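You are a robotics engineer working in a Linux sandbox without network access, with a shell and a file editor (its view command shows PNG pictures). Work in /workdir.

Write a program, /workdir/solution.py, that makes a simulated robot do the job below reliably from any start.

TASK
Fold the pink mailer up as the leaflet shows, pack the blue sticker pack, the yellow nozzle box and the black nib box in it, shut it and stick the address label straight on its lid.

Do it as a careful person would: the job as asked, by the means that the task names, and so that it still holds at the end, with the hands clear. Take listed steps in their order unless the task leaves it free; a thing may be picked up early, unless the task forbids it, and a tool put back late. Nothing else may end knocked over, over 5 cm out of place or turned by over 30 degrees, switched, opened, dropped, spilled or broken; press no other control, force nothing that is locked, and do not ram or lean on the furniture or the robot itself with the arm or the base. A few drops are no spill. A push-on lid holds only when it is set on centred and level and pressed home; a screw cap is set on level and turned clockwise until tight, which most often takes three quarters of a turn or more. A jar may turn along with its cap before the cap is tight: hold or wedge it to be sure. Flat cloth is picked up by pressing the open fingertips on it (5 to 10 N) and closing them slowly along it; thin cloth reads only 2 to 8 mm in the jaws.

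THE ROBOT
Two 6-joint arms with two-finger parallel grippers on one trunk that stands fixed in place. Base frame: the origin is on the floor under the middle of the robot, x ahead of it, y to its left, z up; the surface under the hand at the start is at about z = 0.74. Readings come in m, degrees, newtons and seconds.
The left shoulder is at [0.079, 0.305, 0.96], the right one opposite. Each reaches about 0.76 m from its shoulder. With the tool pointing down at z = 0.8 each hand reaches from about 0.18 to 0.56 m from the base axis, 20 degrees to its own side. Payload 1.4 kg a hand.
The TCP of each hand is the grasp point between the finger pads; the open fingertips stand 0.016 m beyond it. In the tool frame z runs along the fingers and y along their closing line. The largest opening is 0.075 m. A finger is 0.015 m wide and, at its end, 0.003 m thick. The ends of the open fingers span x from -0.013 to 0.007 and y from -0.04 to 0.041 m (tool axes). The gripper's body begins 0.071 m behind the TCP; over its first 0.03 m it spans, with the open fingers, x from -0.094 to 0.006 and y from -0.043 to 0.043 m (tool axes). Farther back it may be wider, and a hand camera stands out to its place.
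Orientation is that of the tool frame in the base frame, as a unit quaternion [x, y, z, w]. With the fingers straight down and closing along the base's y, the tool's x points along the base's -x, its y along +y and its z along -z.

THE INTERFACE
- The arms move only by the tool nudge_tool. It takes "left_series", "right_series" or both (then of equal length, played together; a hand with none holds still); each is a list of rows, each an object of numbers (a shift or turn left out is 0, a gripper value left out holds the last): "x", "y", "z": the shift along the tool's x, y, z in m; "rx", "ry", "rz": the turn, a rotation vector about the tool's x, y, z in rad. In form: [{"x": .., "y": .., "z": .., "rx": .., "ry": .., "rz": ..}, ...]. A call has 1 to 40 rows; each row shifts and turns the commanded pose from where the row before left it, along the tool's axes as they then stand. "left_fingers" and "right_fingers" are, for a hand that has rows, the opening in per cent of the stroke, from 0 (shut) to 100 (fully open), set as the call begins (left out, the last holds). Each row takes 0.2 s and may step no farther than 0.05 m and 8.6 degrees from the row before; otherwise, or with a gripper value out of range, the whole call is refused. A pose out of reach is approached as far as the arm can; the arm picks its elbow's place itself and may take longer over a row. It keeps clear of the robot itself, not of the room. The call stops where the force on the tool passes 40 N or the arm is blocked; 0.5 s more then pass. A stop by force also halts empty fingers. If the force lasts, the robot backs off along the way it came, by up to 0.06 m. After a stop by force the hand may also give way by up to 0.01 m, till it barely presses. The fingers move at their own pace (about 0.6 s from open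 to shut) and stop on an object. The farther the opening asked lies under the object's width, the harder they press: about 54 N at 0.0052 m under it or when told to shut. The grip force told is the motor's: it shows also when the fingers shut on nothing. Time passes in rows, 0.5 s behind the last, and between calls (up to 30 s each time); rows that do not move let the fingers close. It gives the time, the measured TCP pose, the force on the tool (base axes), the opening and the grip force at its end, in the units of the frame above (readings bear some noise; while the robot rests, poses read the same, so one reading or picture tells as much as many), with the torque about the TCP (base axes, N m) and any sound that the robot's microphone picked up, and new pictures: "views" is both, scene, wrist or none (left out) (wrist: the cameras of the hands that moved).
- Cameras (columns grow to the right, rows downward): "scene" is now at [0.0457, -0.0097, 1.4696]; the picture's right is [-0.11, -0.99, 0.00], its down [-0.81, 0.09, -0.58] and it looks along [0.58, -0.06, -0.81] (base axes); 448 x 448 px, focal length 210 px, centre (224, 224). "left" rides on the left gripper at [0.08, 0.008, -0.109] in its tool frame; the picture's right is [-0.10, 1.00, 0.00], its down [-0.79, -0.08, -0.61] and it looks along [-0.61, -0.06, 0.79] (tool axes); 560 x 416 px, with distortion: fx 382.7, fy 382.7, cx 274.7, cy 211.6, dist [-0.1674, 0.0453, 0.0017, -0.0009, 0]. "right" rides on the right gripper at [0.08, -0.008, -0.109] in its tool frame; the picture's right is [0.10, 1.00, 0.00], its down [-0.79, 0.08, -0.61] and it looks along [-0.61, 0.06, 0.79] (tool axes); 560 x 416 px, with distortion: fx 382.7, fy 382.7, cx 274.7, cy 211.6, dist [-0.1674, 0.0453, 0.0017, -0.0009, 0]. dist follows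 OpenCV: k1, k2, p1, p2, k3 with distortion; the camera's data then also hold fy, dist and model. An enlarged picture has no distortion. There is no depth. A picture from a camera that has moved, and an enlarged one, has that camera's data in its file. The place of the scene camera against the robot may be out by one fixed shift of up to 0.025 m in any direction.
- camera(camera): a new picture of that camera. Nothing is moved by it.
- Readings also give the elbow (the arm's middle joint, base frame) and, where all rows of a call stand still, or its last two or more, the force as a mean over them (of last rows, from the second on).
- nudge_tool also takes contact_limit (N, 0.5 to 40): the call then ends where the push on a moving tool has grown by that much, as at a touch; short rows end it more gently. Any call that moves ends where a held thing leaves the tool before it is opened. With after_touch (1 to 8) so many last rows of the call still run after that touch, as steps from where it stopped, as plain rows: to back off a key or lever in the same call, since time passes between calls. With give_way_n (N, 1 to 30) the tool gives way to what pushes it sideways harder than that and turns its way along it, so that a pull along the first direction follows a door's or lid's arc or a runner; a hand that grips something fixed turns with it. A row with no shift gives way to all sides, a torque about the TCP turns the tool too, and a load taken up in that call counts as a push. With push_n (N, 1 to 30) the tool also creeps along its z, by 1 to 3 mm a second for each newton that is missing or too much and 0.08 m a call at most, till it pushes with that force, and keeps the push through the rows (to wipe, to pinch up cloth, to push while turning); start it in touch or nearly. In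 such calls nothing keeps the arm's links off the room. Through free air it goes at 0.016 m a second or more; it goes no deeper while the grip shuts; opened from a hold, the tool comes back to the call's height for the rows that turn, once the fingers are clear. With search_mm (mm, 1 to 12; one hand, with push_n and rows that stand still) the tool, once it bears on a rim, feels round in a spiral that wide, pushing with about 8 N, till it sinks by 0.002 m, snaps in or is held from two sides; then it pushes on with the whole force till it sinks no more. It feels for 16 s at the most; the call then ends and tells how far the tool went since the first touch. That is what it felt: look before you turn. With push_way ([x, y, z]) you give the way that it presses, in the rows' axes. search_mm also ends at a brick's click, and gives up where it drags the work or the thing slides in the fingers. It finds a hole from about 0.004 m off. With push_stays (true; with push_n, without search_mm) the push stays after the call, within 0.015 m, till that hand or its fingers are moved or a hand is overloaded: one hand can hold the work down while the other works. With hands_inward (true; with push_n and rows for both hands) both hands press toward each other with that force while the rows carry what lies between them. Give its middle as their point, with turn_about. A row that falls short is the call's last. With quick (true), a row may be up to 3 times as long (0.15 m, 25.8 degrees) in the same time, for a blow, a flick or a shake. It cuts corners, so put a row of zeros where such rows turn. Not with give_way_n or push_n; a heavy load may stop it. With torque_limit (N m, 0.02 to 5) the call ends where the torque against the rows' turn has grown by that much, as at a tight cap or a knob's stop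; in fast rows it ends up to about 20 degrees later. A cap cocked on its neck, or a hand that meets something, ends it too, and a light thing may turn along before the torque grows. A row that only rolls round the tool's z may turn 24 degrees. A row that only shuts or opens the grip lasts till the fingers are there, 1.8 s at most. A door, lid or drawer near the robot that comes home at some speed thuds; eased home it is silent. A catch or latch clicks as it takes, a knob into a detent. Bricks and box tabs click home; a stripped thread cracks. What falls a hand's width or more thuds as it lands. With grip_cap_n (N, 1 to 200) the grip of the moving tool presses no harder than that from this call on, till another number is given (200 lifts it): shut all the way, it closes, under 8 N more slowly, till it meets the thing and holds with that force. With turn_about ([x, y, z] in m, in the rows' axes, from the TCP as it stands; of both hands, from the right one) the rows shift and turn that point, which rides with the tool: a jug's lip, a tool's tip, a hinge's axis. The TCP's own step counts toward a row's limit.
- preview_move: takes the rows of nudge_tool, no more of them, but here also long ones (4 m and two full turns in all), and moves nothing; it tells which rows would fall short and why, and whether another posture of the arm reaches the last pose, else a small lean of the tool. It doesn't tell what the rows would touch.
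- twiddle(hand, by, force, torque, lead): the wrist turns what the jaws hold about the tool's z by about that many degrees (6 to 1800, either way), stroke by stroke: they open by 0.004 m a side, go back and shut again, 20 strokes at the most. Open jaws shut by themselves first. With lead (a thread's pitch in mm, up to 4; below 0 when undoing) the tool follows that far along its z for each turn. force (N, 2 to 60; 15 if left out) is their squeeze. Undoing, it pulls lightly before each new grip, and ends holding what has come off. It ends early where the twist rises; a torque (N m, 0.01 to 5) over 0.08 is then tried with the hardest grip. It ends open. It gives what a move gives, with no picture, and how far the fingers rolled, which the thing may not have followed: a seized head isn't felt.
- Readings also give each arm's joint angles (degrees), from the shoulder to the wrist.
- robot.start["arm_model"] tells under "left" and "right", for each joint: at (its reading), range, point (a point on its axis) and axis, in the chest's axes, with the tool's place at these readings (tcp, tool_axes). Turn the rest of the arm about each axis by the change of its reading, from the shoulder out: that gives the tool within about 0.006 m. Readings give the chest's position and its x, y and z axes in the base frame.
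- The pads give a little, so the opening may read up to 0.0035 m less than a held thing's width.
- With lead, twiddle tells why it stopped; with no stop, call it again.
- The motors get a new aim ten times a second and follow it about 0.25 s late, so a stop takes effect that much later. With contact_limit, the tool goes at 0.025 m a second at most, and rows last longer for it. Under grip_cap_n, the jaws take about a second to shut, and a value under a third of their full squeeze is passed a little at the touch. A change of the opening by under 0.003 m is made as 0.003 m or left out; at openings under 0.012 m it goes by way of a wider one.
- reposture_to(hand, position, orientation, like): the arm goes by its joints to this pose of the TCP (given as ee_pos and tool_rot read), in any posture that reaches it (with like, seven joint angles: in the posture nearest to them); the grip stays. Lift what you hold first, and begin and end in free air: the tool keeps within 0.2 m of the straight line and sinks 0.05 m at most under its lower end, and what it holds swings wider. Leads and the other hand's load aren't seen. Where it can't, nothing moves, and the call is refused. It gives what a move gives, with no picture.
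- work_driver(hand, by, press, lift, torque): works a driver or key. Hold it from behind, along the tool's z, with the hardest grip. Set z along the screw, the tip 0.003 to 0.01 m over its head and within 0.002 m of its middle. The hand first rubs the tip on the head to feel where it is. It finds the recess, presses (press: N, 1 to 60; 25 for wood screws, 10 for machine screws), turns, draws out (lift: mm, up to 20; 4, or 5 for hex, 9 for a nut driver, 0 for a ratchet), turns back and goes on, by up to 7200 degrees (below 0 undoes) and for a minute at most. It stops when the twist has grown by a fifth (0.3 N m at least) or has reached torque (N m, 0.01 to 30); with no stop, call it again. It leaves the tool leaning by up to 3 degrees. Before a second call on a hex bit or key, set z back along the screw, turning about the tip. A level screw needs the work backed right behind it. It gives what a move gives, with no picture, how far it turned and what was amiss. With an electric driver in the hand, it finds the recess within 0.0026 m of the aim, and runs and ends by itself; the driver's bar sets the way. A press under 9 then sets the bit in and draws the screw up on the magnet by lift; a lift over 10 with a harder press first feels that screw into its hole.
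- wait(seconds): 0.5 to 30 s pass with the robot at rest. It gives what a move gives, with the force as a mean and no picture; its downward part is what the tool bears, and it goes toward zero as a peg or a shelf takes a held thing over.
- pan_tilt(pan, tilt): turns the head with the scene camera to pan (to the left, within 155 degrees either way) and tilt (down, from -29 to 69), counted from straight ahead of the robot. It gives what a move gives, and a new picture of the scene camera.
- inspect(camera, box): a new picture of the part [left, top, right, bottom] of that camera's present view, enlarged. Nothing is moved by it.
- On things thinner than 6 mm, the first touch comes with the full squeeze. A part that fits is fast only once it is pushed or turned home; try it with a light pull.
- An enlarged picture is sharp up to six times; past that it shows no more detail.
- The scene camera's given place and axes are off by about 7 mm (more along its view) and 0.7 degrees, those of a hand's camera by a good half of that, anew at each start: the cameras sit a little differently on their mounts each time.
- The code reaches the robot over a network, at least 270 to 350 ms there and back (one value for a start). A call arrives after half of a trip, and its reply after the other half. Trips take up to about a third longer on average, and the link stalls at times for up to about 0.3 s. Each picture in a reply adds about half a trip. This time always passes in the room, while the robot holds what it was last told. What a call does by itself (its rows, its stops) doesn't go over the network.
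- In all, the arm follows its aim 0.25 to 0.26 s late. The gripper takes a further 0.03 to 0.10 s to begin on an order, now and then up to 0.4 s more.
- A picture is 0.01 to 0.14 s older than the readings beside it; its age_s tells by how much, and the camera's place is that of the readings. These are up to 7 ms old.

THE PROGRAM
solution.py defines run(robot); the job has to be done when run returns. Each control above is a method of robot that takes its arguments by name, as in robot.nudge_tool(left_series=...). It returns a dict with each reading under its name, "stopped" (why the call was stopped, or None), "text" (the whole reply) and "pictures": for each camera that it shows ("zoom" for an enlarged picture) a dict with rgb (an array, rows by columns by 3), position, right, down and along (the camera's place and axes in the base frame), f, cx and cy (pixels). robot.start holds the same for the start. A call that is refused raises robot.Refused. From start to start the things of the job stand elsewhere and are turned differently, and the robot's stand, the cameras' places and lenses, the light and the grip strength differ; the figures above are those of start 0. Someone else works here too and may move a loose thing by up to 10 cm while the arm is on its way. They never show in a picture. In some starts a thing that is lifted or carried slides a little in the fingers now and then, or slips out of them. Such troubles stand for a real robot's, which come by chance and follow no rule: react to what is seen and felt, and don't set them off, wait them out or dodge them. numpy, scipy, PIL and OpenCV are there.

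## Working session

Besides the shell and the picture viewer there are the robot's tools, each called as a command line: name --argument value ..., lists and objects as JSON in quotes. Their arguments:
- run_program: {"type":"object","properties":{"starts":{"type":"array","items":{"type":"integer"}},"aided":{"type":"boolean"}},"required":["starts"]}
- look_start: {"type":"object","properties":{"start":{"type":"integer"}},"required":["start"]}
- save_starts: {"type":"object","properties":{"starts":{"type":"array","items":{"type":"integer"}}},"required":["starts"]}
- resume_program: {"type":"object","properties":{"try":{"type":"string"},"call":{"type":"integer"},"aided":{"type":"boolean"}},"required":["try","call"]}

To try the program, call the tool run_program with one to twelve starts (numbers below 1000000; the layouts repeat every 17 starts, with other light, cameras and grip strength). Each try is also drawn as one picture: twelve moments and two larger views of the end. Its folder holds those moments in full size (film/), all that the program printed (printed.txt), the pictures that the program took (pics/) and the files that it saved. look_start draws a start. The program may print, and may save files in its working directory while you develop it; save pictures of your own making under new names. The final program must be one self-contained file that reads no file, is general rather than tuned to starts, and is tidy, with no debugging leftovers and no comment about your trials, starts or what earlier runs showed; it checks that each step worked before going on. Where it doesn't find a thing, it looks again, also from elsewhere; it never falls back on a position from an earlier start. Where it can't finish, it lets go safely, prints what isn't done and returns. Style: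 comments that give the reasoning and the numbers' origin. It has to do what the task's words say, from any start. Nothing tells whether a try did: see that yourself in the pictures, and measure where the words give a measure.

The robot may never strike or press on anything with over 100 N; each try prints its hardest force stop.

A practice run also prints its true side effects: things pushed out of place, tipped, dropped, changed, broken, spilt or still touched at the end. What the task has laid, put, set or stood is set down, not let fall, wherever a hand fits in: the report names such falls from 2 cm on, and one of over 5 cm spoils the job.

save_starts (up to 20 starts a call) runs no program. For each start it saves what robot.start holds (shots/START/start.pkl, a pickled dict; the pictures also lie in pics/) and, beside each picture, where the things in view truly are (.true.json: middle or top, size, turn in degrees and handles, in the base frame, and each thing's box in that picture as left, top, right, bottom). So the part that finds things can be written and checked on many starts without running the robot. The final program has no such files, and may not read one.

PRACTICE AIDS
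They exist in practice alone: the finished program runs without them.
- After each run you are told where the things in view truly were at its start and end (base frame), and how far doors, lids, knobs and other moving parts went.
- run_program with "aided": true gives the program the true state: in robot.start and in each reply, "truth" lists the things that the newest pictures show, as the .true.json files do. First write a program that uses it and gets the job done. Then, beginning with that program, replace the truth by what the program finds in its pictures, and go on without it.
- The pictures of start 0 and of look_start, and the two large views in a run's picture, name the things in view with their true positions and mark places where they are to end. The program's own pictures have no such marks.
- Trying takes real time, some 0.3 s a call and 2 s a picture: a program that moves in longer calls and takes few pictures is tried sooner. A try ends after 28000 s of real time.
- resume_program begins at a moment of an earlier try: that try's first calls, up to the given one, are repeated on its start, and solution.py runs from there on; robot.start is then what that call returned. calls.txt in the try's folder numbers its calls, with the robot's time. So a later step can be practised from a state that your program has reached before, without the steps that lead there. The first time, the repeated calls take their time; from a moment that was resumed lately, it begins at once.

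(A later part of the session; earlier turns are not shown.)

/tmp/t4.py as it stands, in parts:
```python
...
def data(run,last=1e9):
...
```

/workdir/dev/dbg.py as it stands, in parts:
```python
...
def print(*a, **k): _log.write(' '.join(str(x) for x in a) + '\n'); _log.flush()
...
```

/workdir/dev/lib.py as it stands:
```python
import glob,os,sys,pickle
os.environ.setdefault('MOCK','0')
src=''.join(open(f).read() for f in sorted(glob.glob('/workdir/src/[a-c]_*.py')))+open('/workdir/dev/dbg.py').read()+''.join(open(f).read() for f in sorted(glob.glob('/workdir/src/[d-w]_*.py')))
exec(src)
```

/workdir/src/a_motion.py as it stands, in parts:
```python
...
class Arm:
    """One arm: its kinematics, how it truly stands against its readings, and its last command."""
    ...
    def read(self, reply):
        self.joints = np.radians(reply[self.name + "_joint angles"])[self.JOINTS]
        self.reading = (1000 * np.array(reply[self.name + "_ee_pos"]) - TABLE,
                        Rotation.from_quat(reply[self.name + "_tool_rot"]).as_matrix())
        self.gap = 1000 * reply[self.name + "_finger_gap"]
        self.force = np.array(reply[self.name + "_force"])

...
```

```bash
cd /workdir; cat > /tmp/t5.py <<'E'
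__name__='x'; exec(open('/tmp/t4.py').read())
D=data('073_start249')
for n,s,J,d,W,st in D:
    if 140<n<180 and (s==1 or n>165) or 20<n<40 and s==1:
        e=d-J@(-J.T@W/Arm.STIFFNESS); print(n,s,int(st),'F',W[:3],'d',d[:3],np.degrees(d[3:]),'res',e[:3],np.degrees(e[3:]))
E
python3 /tmp/t5.py | cut -c1-140
```

```text
21 1 0 F [-0.2  0.1  1.6] d [-0.3 -0.4 -2.9] [-0.1  0.4 -0.1] res [-0.7  0.3 -1.9] [ 0.1  0.5 -0. ]
22 1 1 F [ 2.2  0.7 10.7] d [-3.9 -8.2 -7.8] [-2.1  0.9  0.2] res [8.5 2.8 1.1] [ 0.7 -1.4 -0.3]
23 1 0 F [3.8 3.8 6.7] d [-16.5 -19.2  -5.9] [-5.   3.1  1.1] res [ 2.4 -2.6  1.4] [-0.9 -0.5 -0.2]
24 1 0 F [4.3 4.2 6.8] d [-15.1 -16.8  -5.8] [-4.3  3.   0.9] res [5.3 0.7 1.6] [ 0.  -1.  -0.2]
25 1 0 F [0.7 1.2 8. ] d [-12.6 -14.1  -5.7] [-4.   2.5  0.7] res [-5.5 -4.6 -0.6] [-1.5  1.4  0.2]
26 1 0 F [ 0.7 -0.7 -1.6] d [ 0.2 -0.8  1. ] [-0.3  0.1 -0. ] res [ 2.7 -2.5  0.1] [-0.8 -0.5 -0.1]
27 1 1 F [-1.9  0.9 -1.7] d [ 0.2 -0.6  0.6] [-0.   0.3 -0.1] res [-5.8  4.1 -0.8] [ 1.1  1.7 -0.6]
29 1 1 F [-2.8 -0.9  0.5] d [ 0.8  1.1 -0.1] [ 0.   0.2 -0.3] res [-9.3 -1.4  0.4] [-0.5  2.6  0. ]
30 1 1 F [-3.6 -0.5 -0.5] d [ 0.7  1.1 -0.1] [ 0.   0.3 -0.3] res [-11.6  -1.6   0.1] [-0.6  3.2  0.2]
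31 1 1 F [-1.9  0.  -0.6] d [ 0.5  1.1 -0.1] [ 0.   0.3 -0.3] res [-6.1 -0.  -0.1] [-0.3  1.9 -0.1]
32 1 1 F [-1.5 -0.3  0.3] d [ 0.5  1.  -0.1] [ 0.   0.3 -0.3] res [-5.1 -0.3  0.2] [-0.3  1.6 -0.2]
33 1 1 F [-1.   0.2  0.9] d [ 0.5  1.  -0.1] [ 0.   0.3 -0.3] res [-2.3  1.2  0.6] [ 0.1  1.  -0.3]
34 1 1 F [-1.   0.2 -0.4] d [ 0.5  1.  -0.1] [ 0.   0.3 -0.3] res [-2.9  0.7 -0.1] [-0.   1.1 -0.1]
35 1 1 F [-1.7  2.  -0.2] d [0.6 0.6 1.3] [-0.2 -0.1  0.4] res [-5.6  7.5  0.1] [ 1.5  1.4 -0. ]
37 1 0 F [-5.1 -2.2  3.1] d [-0.9 -0.7 -1. ] [ 0.1  0.4 -0. ] res [-16.8  -3.2   0.2] [-0.2  4.7  0.7]
38 1 1 F [-3.7 -1.7  7.7] d [-0.2 -4.2 -7.4] [-1.5 -0.2 -0.2] res [-9.2 -0.3  1.1] [0.4 2.7 0.4]
39 1 0 F [-1.5 -1.2 21.7] d [ -4.5 -28.4 -31.7] [-10.   -1.6  -0.1] res [-4.  -8.2 -2.5] [-2.5  0.9 -0.1]
141 1 1 F [-0.3 -0.1  1.8] d [-0.6  1.6 -2.1] [ 0.1  0.  -0. ] res [ 0.1  2.5 -0.8] [ 0.3 -0.1 -0.2]
142 1 1 F [0.8 0.2 2.2] d [-0.5  1.6 -2.1] [ 0.1  0.  -0. ] res [ 1.2  2.6 -0.5] [ 0.4 -0.3 -0.2]
143 1 1 F [0.4 0.3 1.3] d [-0.4  1.6 -2. ] [-0.  0. -0.] res [-0.7  1.9 -1.2] [ 0.1  0.1 -0.2]
144 1 0 F [-1.2  0.6 10. ] d [-0.5  1.1 -3.1] [0.2 0.1 0.1] res [6.1 8.7 4.9] [ 2.  -1.5  0. ]
145 1 1 F [-1.   1.1  6.8] d [-0.6  1.2 -3. ] [0.3 0.2 0.2] res [4.1 7.7 2.8] [ 1.7 -1.   0.3]
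146 1 1 F [-0.7 -0.2  7.4] d [-0.6  1.2 -2.9] [0.3 0.2 0.2] res [4.2 4.  2.6] [ 0.8 -1.   0.1]
147 1 1 F [-1.  -0.4  1.7] d [-0.3  1.6 -1.7] [0.  0.4 0.2] res [-1.   0.4 -1.6] [-0.3  0.5  0.2]
148 1 0 F [ 3.8  1.9 -0.2] d [-0.9  0.8 -0.8] [-0.2  0.4 -0.1] res [11.2  5.6  6.5] [ 1.2 -2.4 -0.8]
149 1 1 F [2.  0.4 0.1] d [-0.9  1.  -0.7] [-0.2  0.4  0. ] res [6.  2.3 2.8] [ 0.3 -1.2 -0.6]
150 1 1 F [1.4 0.8 0.2] d [-0.8  1.  -0.6] [-0.2  0.4  0. ] res [4.4 3.1 2.6] [ 0.5 -0.8 -0.3]
151 1 0 F [ 0.6 -0.5  3.1] d [-1.8 -0.2  0.1] [-0.   0.3  0.2] res [4.6 0.6 5.4] [ 0.4 -1.4 -0.1]
152 1 0 F [-1.9 -2.5  1.4] d [-0.9  2.5  0. ] [0.  0.8 0.2] res [-1.9  0.3 -2.3] [-0.6  1.1  0.2]
153 1 1 F [ 1.  -0.5  3.8] d [ -8.4  -5.6 -12. ] [-2.4  2.7  0.3] res [-0.4 -1.4 -1.6] [-0.5  0.7 -0.3]
154 1 1 F [ 0.5 -0.2  4. ] d [-10.4 -12.2 -15.3] [-4.5  2.9 -0. ] res [-1.1 -4.8 -3.3] [-1.9  0.4 -0.4]
155 1 1 F [-2.7 -2.9  3. ] d [-4.7 -2.  -4.6] [-1.1  1.4  0.4] res [-7.1 -5.9 -6.9] [-2.1  2.   0.3]
156 1 1 F [-3.  -4.1  3.9] d [-4.5 -0.8 -3.7] [-0.2  1.1  0.4] res [ -7.2 -10.3  -5.8] [-2.8  1.7  0.1]
157 1 1 F [-1.5 -6.2  7.3] d [-3.9 -3.1 -3.9] [-2.5  0.8  1.9] res [-0.7 -1.6 -1. ] [-0.6  0.2  0.1]
158 1 1 F [-2.3 -9.5 10.7] d [-4.2 -6.4 -3.7] [-3.9  0.9  2. ] res [-2.  -8.2 -1.1] [-2.5  0.6 -0.2]
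159 1 1 F [-0.7 -1.3  1.7] d [-3.8 -4.8 -2.4] [-1.8  1.   0.4] res [-3.5 -7.5 -1.9] [-2.3  0.8 -0.1]
160 1 1 F [-4.6 -1.1 26.6] d [-23.8 -17.5 -20.6] [-4.2  6.4  1.5] res [-6.2 -4.9 -1.6] [-1.3  1.5  0.3]
161 1 1 F [-4.1 -0.8 25.3] d [-27.6 -19.  -22.1] [-4.7  7.6  1.8] res [-8.4 -6.6 -2.7] [-1.5  2.2 -0.1]
162 1 1 F [-1.4  4.3 23.1] d [-31.2 -20.3 -24.5] [-5.3  8.4  2. ] res [-6.9  2.3 -0.5] [0.5 2.  0.4]
163 1 1 F [-1.3  3.9 18.9] d [-26.5 -17.2 -21. ] [-4.1  7.2  1.5] res [-7.9  0.9 -2. ] [0.2 2.3 0.7]
164 1 1 F [-3.9 -2.2 10.5] d [-14.3  -6.7 -12. ] [-1.6  3.9  0.8] res [-6.7 -5.3 -4.2] [-1.4  1.6  0. ]
165 1 1 F [-4.2 -2.1 10.6] d [-14.3  -6.7 -12. ] [-1.6  3.9  0.8] res [-7.7 -5.8 -5. ] [-1.3  1.8 -0.2]
166 -1 1 F [ 0.4  0.3 -0.4] d [ 0.  -0.5 -0.9] [-0.   0.5 -0.2] res [ 0.7  1.  -0.7] [ 0.4  0.3 -0.1]
166 1 1 F [-2.7 -2.  10.5] d [-14.3  -6.7 -12. ] [-1.6  3.9  0.8] res [-5.1 -4.2 -3.1] [-1.1  1.2  0. ]
167 -1 0 F [-0.2  0.6  1.8] d [ 1.9 -0.3 -0.5] [-0.1 -0.2 -0.3] res [3.  0.2 0.5] [-0.3 -0.3  0.2]
167 1 1 F [-3.3 -0.7  8.8] d [-14.4  -6.7 -12.1] [-1.5  3.9  0.8] res [-7.8 -2.7 -5. ] [-0.5  1.9  0.2]
168 -1 0 F [ 0.   0.8 -1.1] d [-0.2 -0.6  0.2] [ 0.   0.2 -0.4] res [-1.5  1.3 -2.6] [ 0.6  0.8 -0.1]
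168 1 1 F [-1.8 -1.5  9.6] d [-14.4  -6.7 -12. ] [-1.5  3.9  0.8] res [-4.9 -4.4 -3.1] [-1.1  1.2  0.1]
169 -1 1 F [-1.4  1.8  4.4] d [-5.7  4.  -8.7] [1.4 2.1 0.2] res [-1.3  2.3 -3. ] [0.5 0.8 0.2]
169 1 1 F [-1.8 -1.4  9.2] d [-14.4  -6.7 -12. ] [-1.5  3.9  0.8] res [-5.  -3.9 -3.2] [-0.9  1.2  0.1]
170 -1 1 F [-1.7 -2.1  4.4] d [ -7.3   9.1 -12.1] [3.  2.4 0.5] res [-3.8  0.4 -3.7] [ 0.3  1.2 -0.4]
170 1 1 F [-2.  -0.9  8.8] d [-14.5  -6.7 -12. ] [-1.4  3.9  0.7] res [-6.6 -3.1 -4.2] [-0.8  1.6  0.3]
171 -1 1 F [ 0.4  0.3 -0.5] d [-4.9  2.5 -4.9] [ 0.7  1.7 -0.6] res [-3.6  2.7 -4.2] [ 0.7  1.4 -0.4]
171 1 1 F [-1.6 -1.4  9.7] d [-14.5  -6.7 -12.1] [-1.4  3.9  0.7] res [-4.5 -3.4 -2.8] [-0.8  1.1 -0. ]
172 -1 1 F [-2.9  2.1  4.7] d [-3.8  0.9 -4.9] [ 0.2  1.3 -0.7] res [-3.5  3.9 -4.4] [0.7 1.1 0. ]
172 1 1 F [-2.6 -0.6  9.7] d [-14.5  -6.6 -12. ] [-1.4  3.9  0.7] res [-6.4 -2.6 -3.6] [-0.7  1.5  0.3]
173 -1 1 F [-4.8  7.2 11.1] d [-5.   6.7 -5.7] [ 2.9  1.4 -1.3] res [-4.2  5.5 -4.1] [1.2 1.2 0. ]
173 1 1 F [-1.9 -1.3 10.6] d [-14.5  -4.4 -11.9] [-1.   3.9  1.1] res [-5.4 -0.2 -3. ] [0.2 1.5 0.1]
174 -1 1 F [-4.5  7.6 10.7] d [-5.6  9.9 -6. ] [ 4.4  1.3 -1.4] res [-3.1  5.9 -3.5] [1.4 0.8 0.6]
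174 1 1 F [-1.7 -2.1 11.6] d [-14.5  -4.3 -11.9] [-1.1  4.   1.1] res [-4.1 -3.2 -2.3] [-0.6  1.1 -0.3]
175 -1 1 F [ 2.3 -1.1  0.3] d [-2.4  7.5 -3. ] [ 2.2  0.8 -0.2] res [ 2.4 -5.  -0.1] [-1.9 -0.  -0.1]
175 1 1 F [-0.8 -2.   7.9] d [-14.8  -5.  -12. ] [-1.2  4.   1.1] res [-5.7 -4.5 -4.2] [-1.   1.4  0. ]
176 -1 1 F [-1.  -1.5 19.3] d [-30.  18. -20.] [ 4.6  7.9 -1.6] res [-7.1  8.5 -2.2] [1.8 1.9 0.3]
176 1 1 F [-0.4 -1.4  9.9] d [-14.9  -5.2 -11.9] [-1.4  4.   1.3] res [-3.5 -2.6 -1.9] [-0.5  0.9 -0.1]
177 -1 1 F [ 2.2 -2.9 15.7] d [-31.   16.2 -21.2] [ 3.7  8.4 -1.5] res [-5.6  2.8 -1.6] [ 0.3  2.  -0.7]
177 1 1 F [-0.5 -0.5 10.5] d [-14.9  -5.2 -12. ] [-1.4  4.   1.3] res [-2.7  1.3 -0.8] [0.4 0.7 0.1]
178 -1 1 F [-2.8  1.5  9.9] d [-16.8   8.5 -12.5] [ 1.4  4.6 -0.4] res [-4.8  5.1 -2.9] [ 0.8  1.4 -0.1]
178 1 1 F [-0.6  0.3  9.7] d [-14.9  -5.2 -12. ] [-1.4  4.   1.3] res [-3.7  2.3 -1.5] [0.6 1.  0.4]
179 -1 1 F [-2.4  2.5  4.3] d [-1.  -0.5 -2. ] [-0.5  0.6 -0.1] res [-2.7  3.7 -2.9] [ 0.8  1.  -0.2]
179 1 1 F [ 2.4  2.2 -0.8] d [-2.5 -0.2 -1.3] [0.  0.4 0.3] res [1.6 4.9 1.9] [ 1.5 -0.5  0.3]
```

```bash
cd /workdir; ls; wc -l src/*
```

```text
__pycache__
b.sh
dev
final.py
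geo.py
last.sh
mk.sh
mont.py
pics
res.py
runs
shots
solution.py
src
start0
state
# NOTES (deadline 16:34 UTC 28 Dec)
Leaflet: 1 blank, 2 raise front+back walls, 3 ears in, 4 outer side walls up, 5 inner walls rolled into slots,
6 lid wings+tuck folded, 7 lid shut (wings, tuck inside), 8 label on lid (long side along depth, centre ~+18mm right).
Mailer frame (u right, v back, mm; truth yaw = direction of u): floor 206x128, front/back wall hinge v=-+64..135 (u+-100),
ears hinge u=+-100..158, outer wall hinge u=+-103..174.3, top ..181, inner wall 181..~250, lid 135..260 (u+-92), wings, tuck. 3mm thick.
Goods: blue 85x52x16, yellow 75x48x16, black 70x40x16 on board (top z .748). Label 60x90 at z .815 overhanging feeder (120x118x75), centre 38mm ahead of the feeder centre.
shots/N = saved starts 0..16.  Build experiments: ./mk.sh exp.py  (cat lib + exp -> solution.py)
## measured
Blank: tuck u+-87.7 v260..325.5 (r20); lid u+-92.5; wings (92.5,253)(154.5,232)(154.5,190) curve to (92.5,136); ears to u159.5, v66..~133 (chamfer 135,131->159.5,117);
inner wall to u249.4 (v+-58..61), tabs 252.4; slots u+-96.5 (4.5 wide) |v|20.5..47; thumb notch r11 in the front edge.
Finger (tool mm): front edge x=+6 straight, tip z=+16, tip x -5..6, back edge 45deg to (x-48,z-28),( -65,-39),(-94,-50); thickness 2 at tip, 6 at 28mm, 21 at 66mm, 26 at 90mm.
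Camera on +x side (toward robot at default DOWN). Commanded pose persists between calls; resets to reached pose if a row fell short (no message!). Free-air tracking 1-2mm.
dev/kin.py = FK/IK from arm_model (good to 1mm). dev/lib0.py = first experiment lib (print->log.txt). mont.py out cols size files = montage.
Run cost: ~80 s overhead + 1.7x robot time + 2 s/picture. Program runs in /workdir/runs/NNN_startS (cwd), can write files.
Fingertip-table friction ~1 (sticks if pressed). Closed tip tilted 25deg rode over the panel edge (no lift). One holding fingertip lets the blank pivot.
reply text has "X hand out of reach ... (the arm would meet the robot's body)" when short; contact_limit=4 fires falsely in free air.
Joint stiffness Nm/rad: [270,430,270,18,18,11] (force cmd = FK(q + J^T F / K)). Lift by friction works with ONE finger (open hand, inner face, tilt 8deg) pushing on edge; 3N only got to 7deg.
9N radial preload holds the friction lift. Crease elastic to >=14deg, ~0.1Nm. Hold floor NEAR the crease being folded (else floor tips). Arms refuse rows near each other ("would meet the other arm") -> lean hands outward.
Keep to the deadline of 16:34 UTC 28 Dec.
     5 src/0_doc.txt
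   315 src/a_motion.py
    55 src/b_mailer.py
   447 src/c_eyes.py
    56 src/d_hands.py
   171 src/e_seeing.py
   372 src/f_fold.py
   125 src/g_pack.py
   137 src/h_lid.py
   108 src/i_label.py
    66 src/j_job.py
    14 src/z_run.py
  1871 total
```

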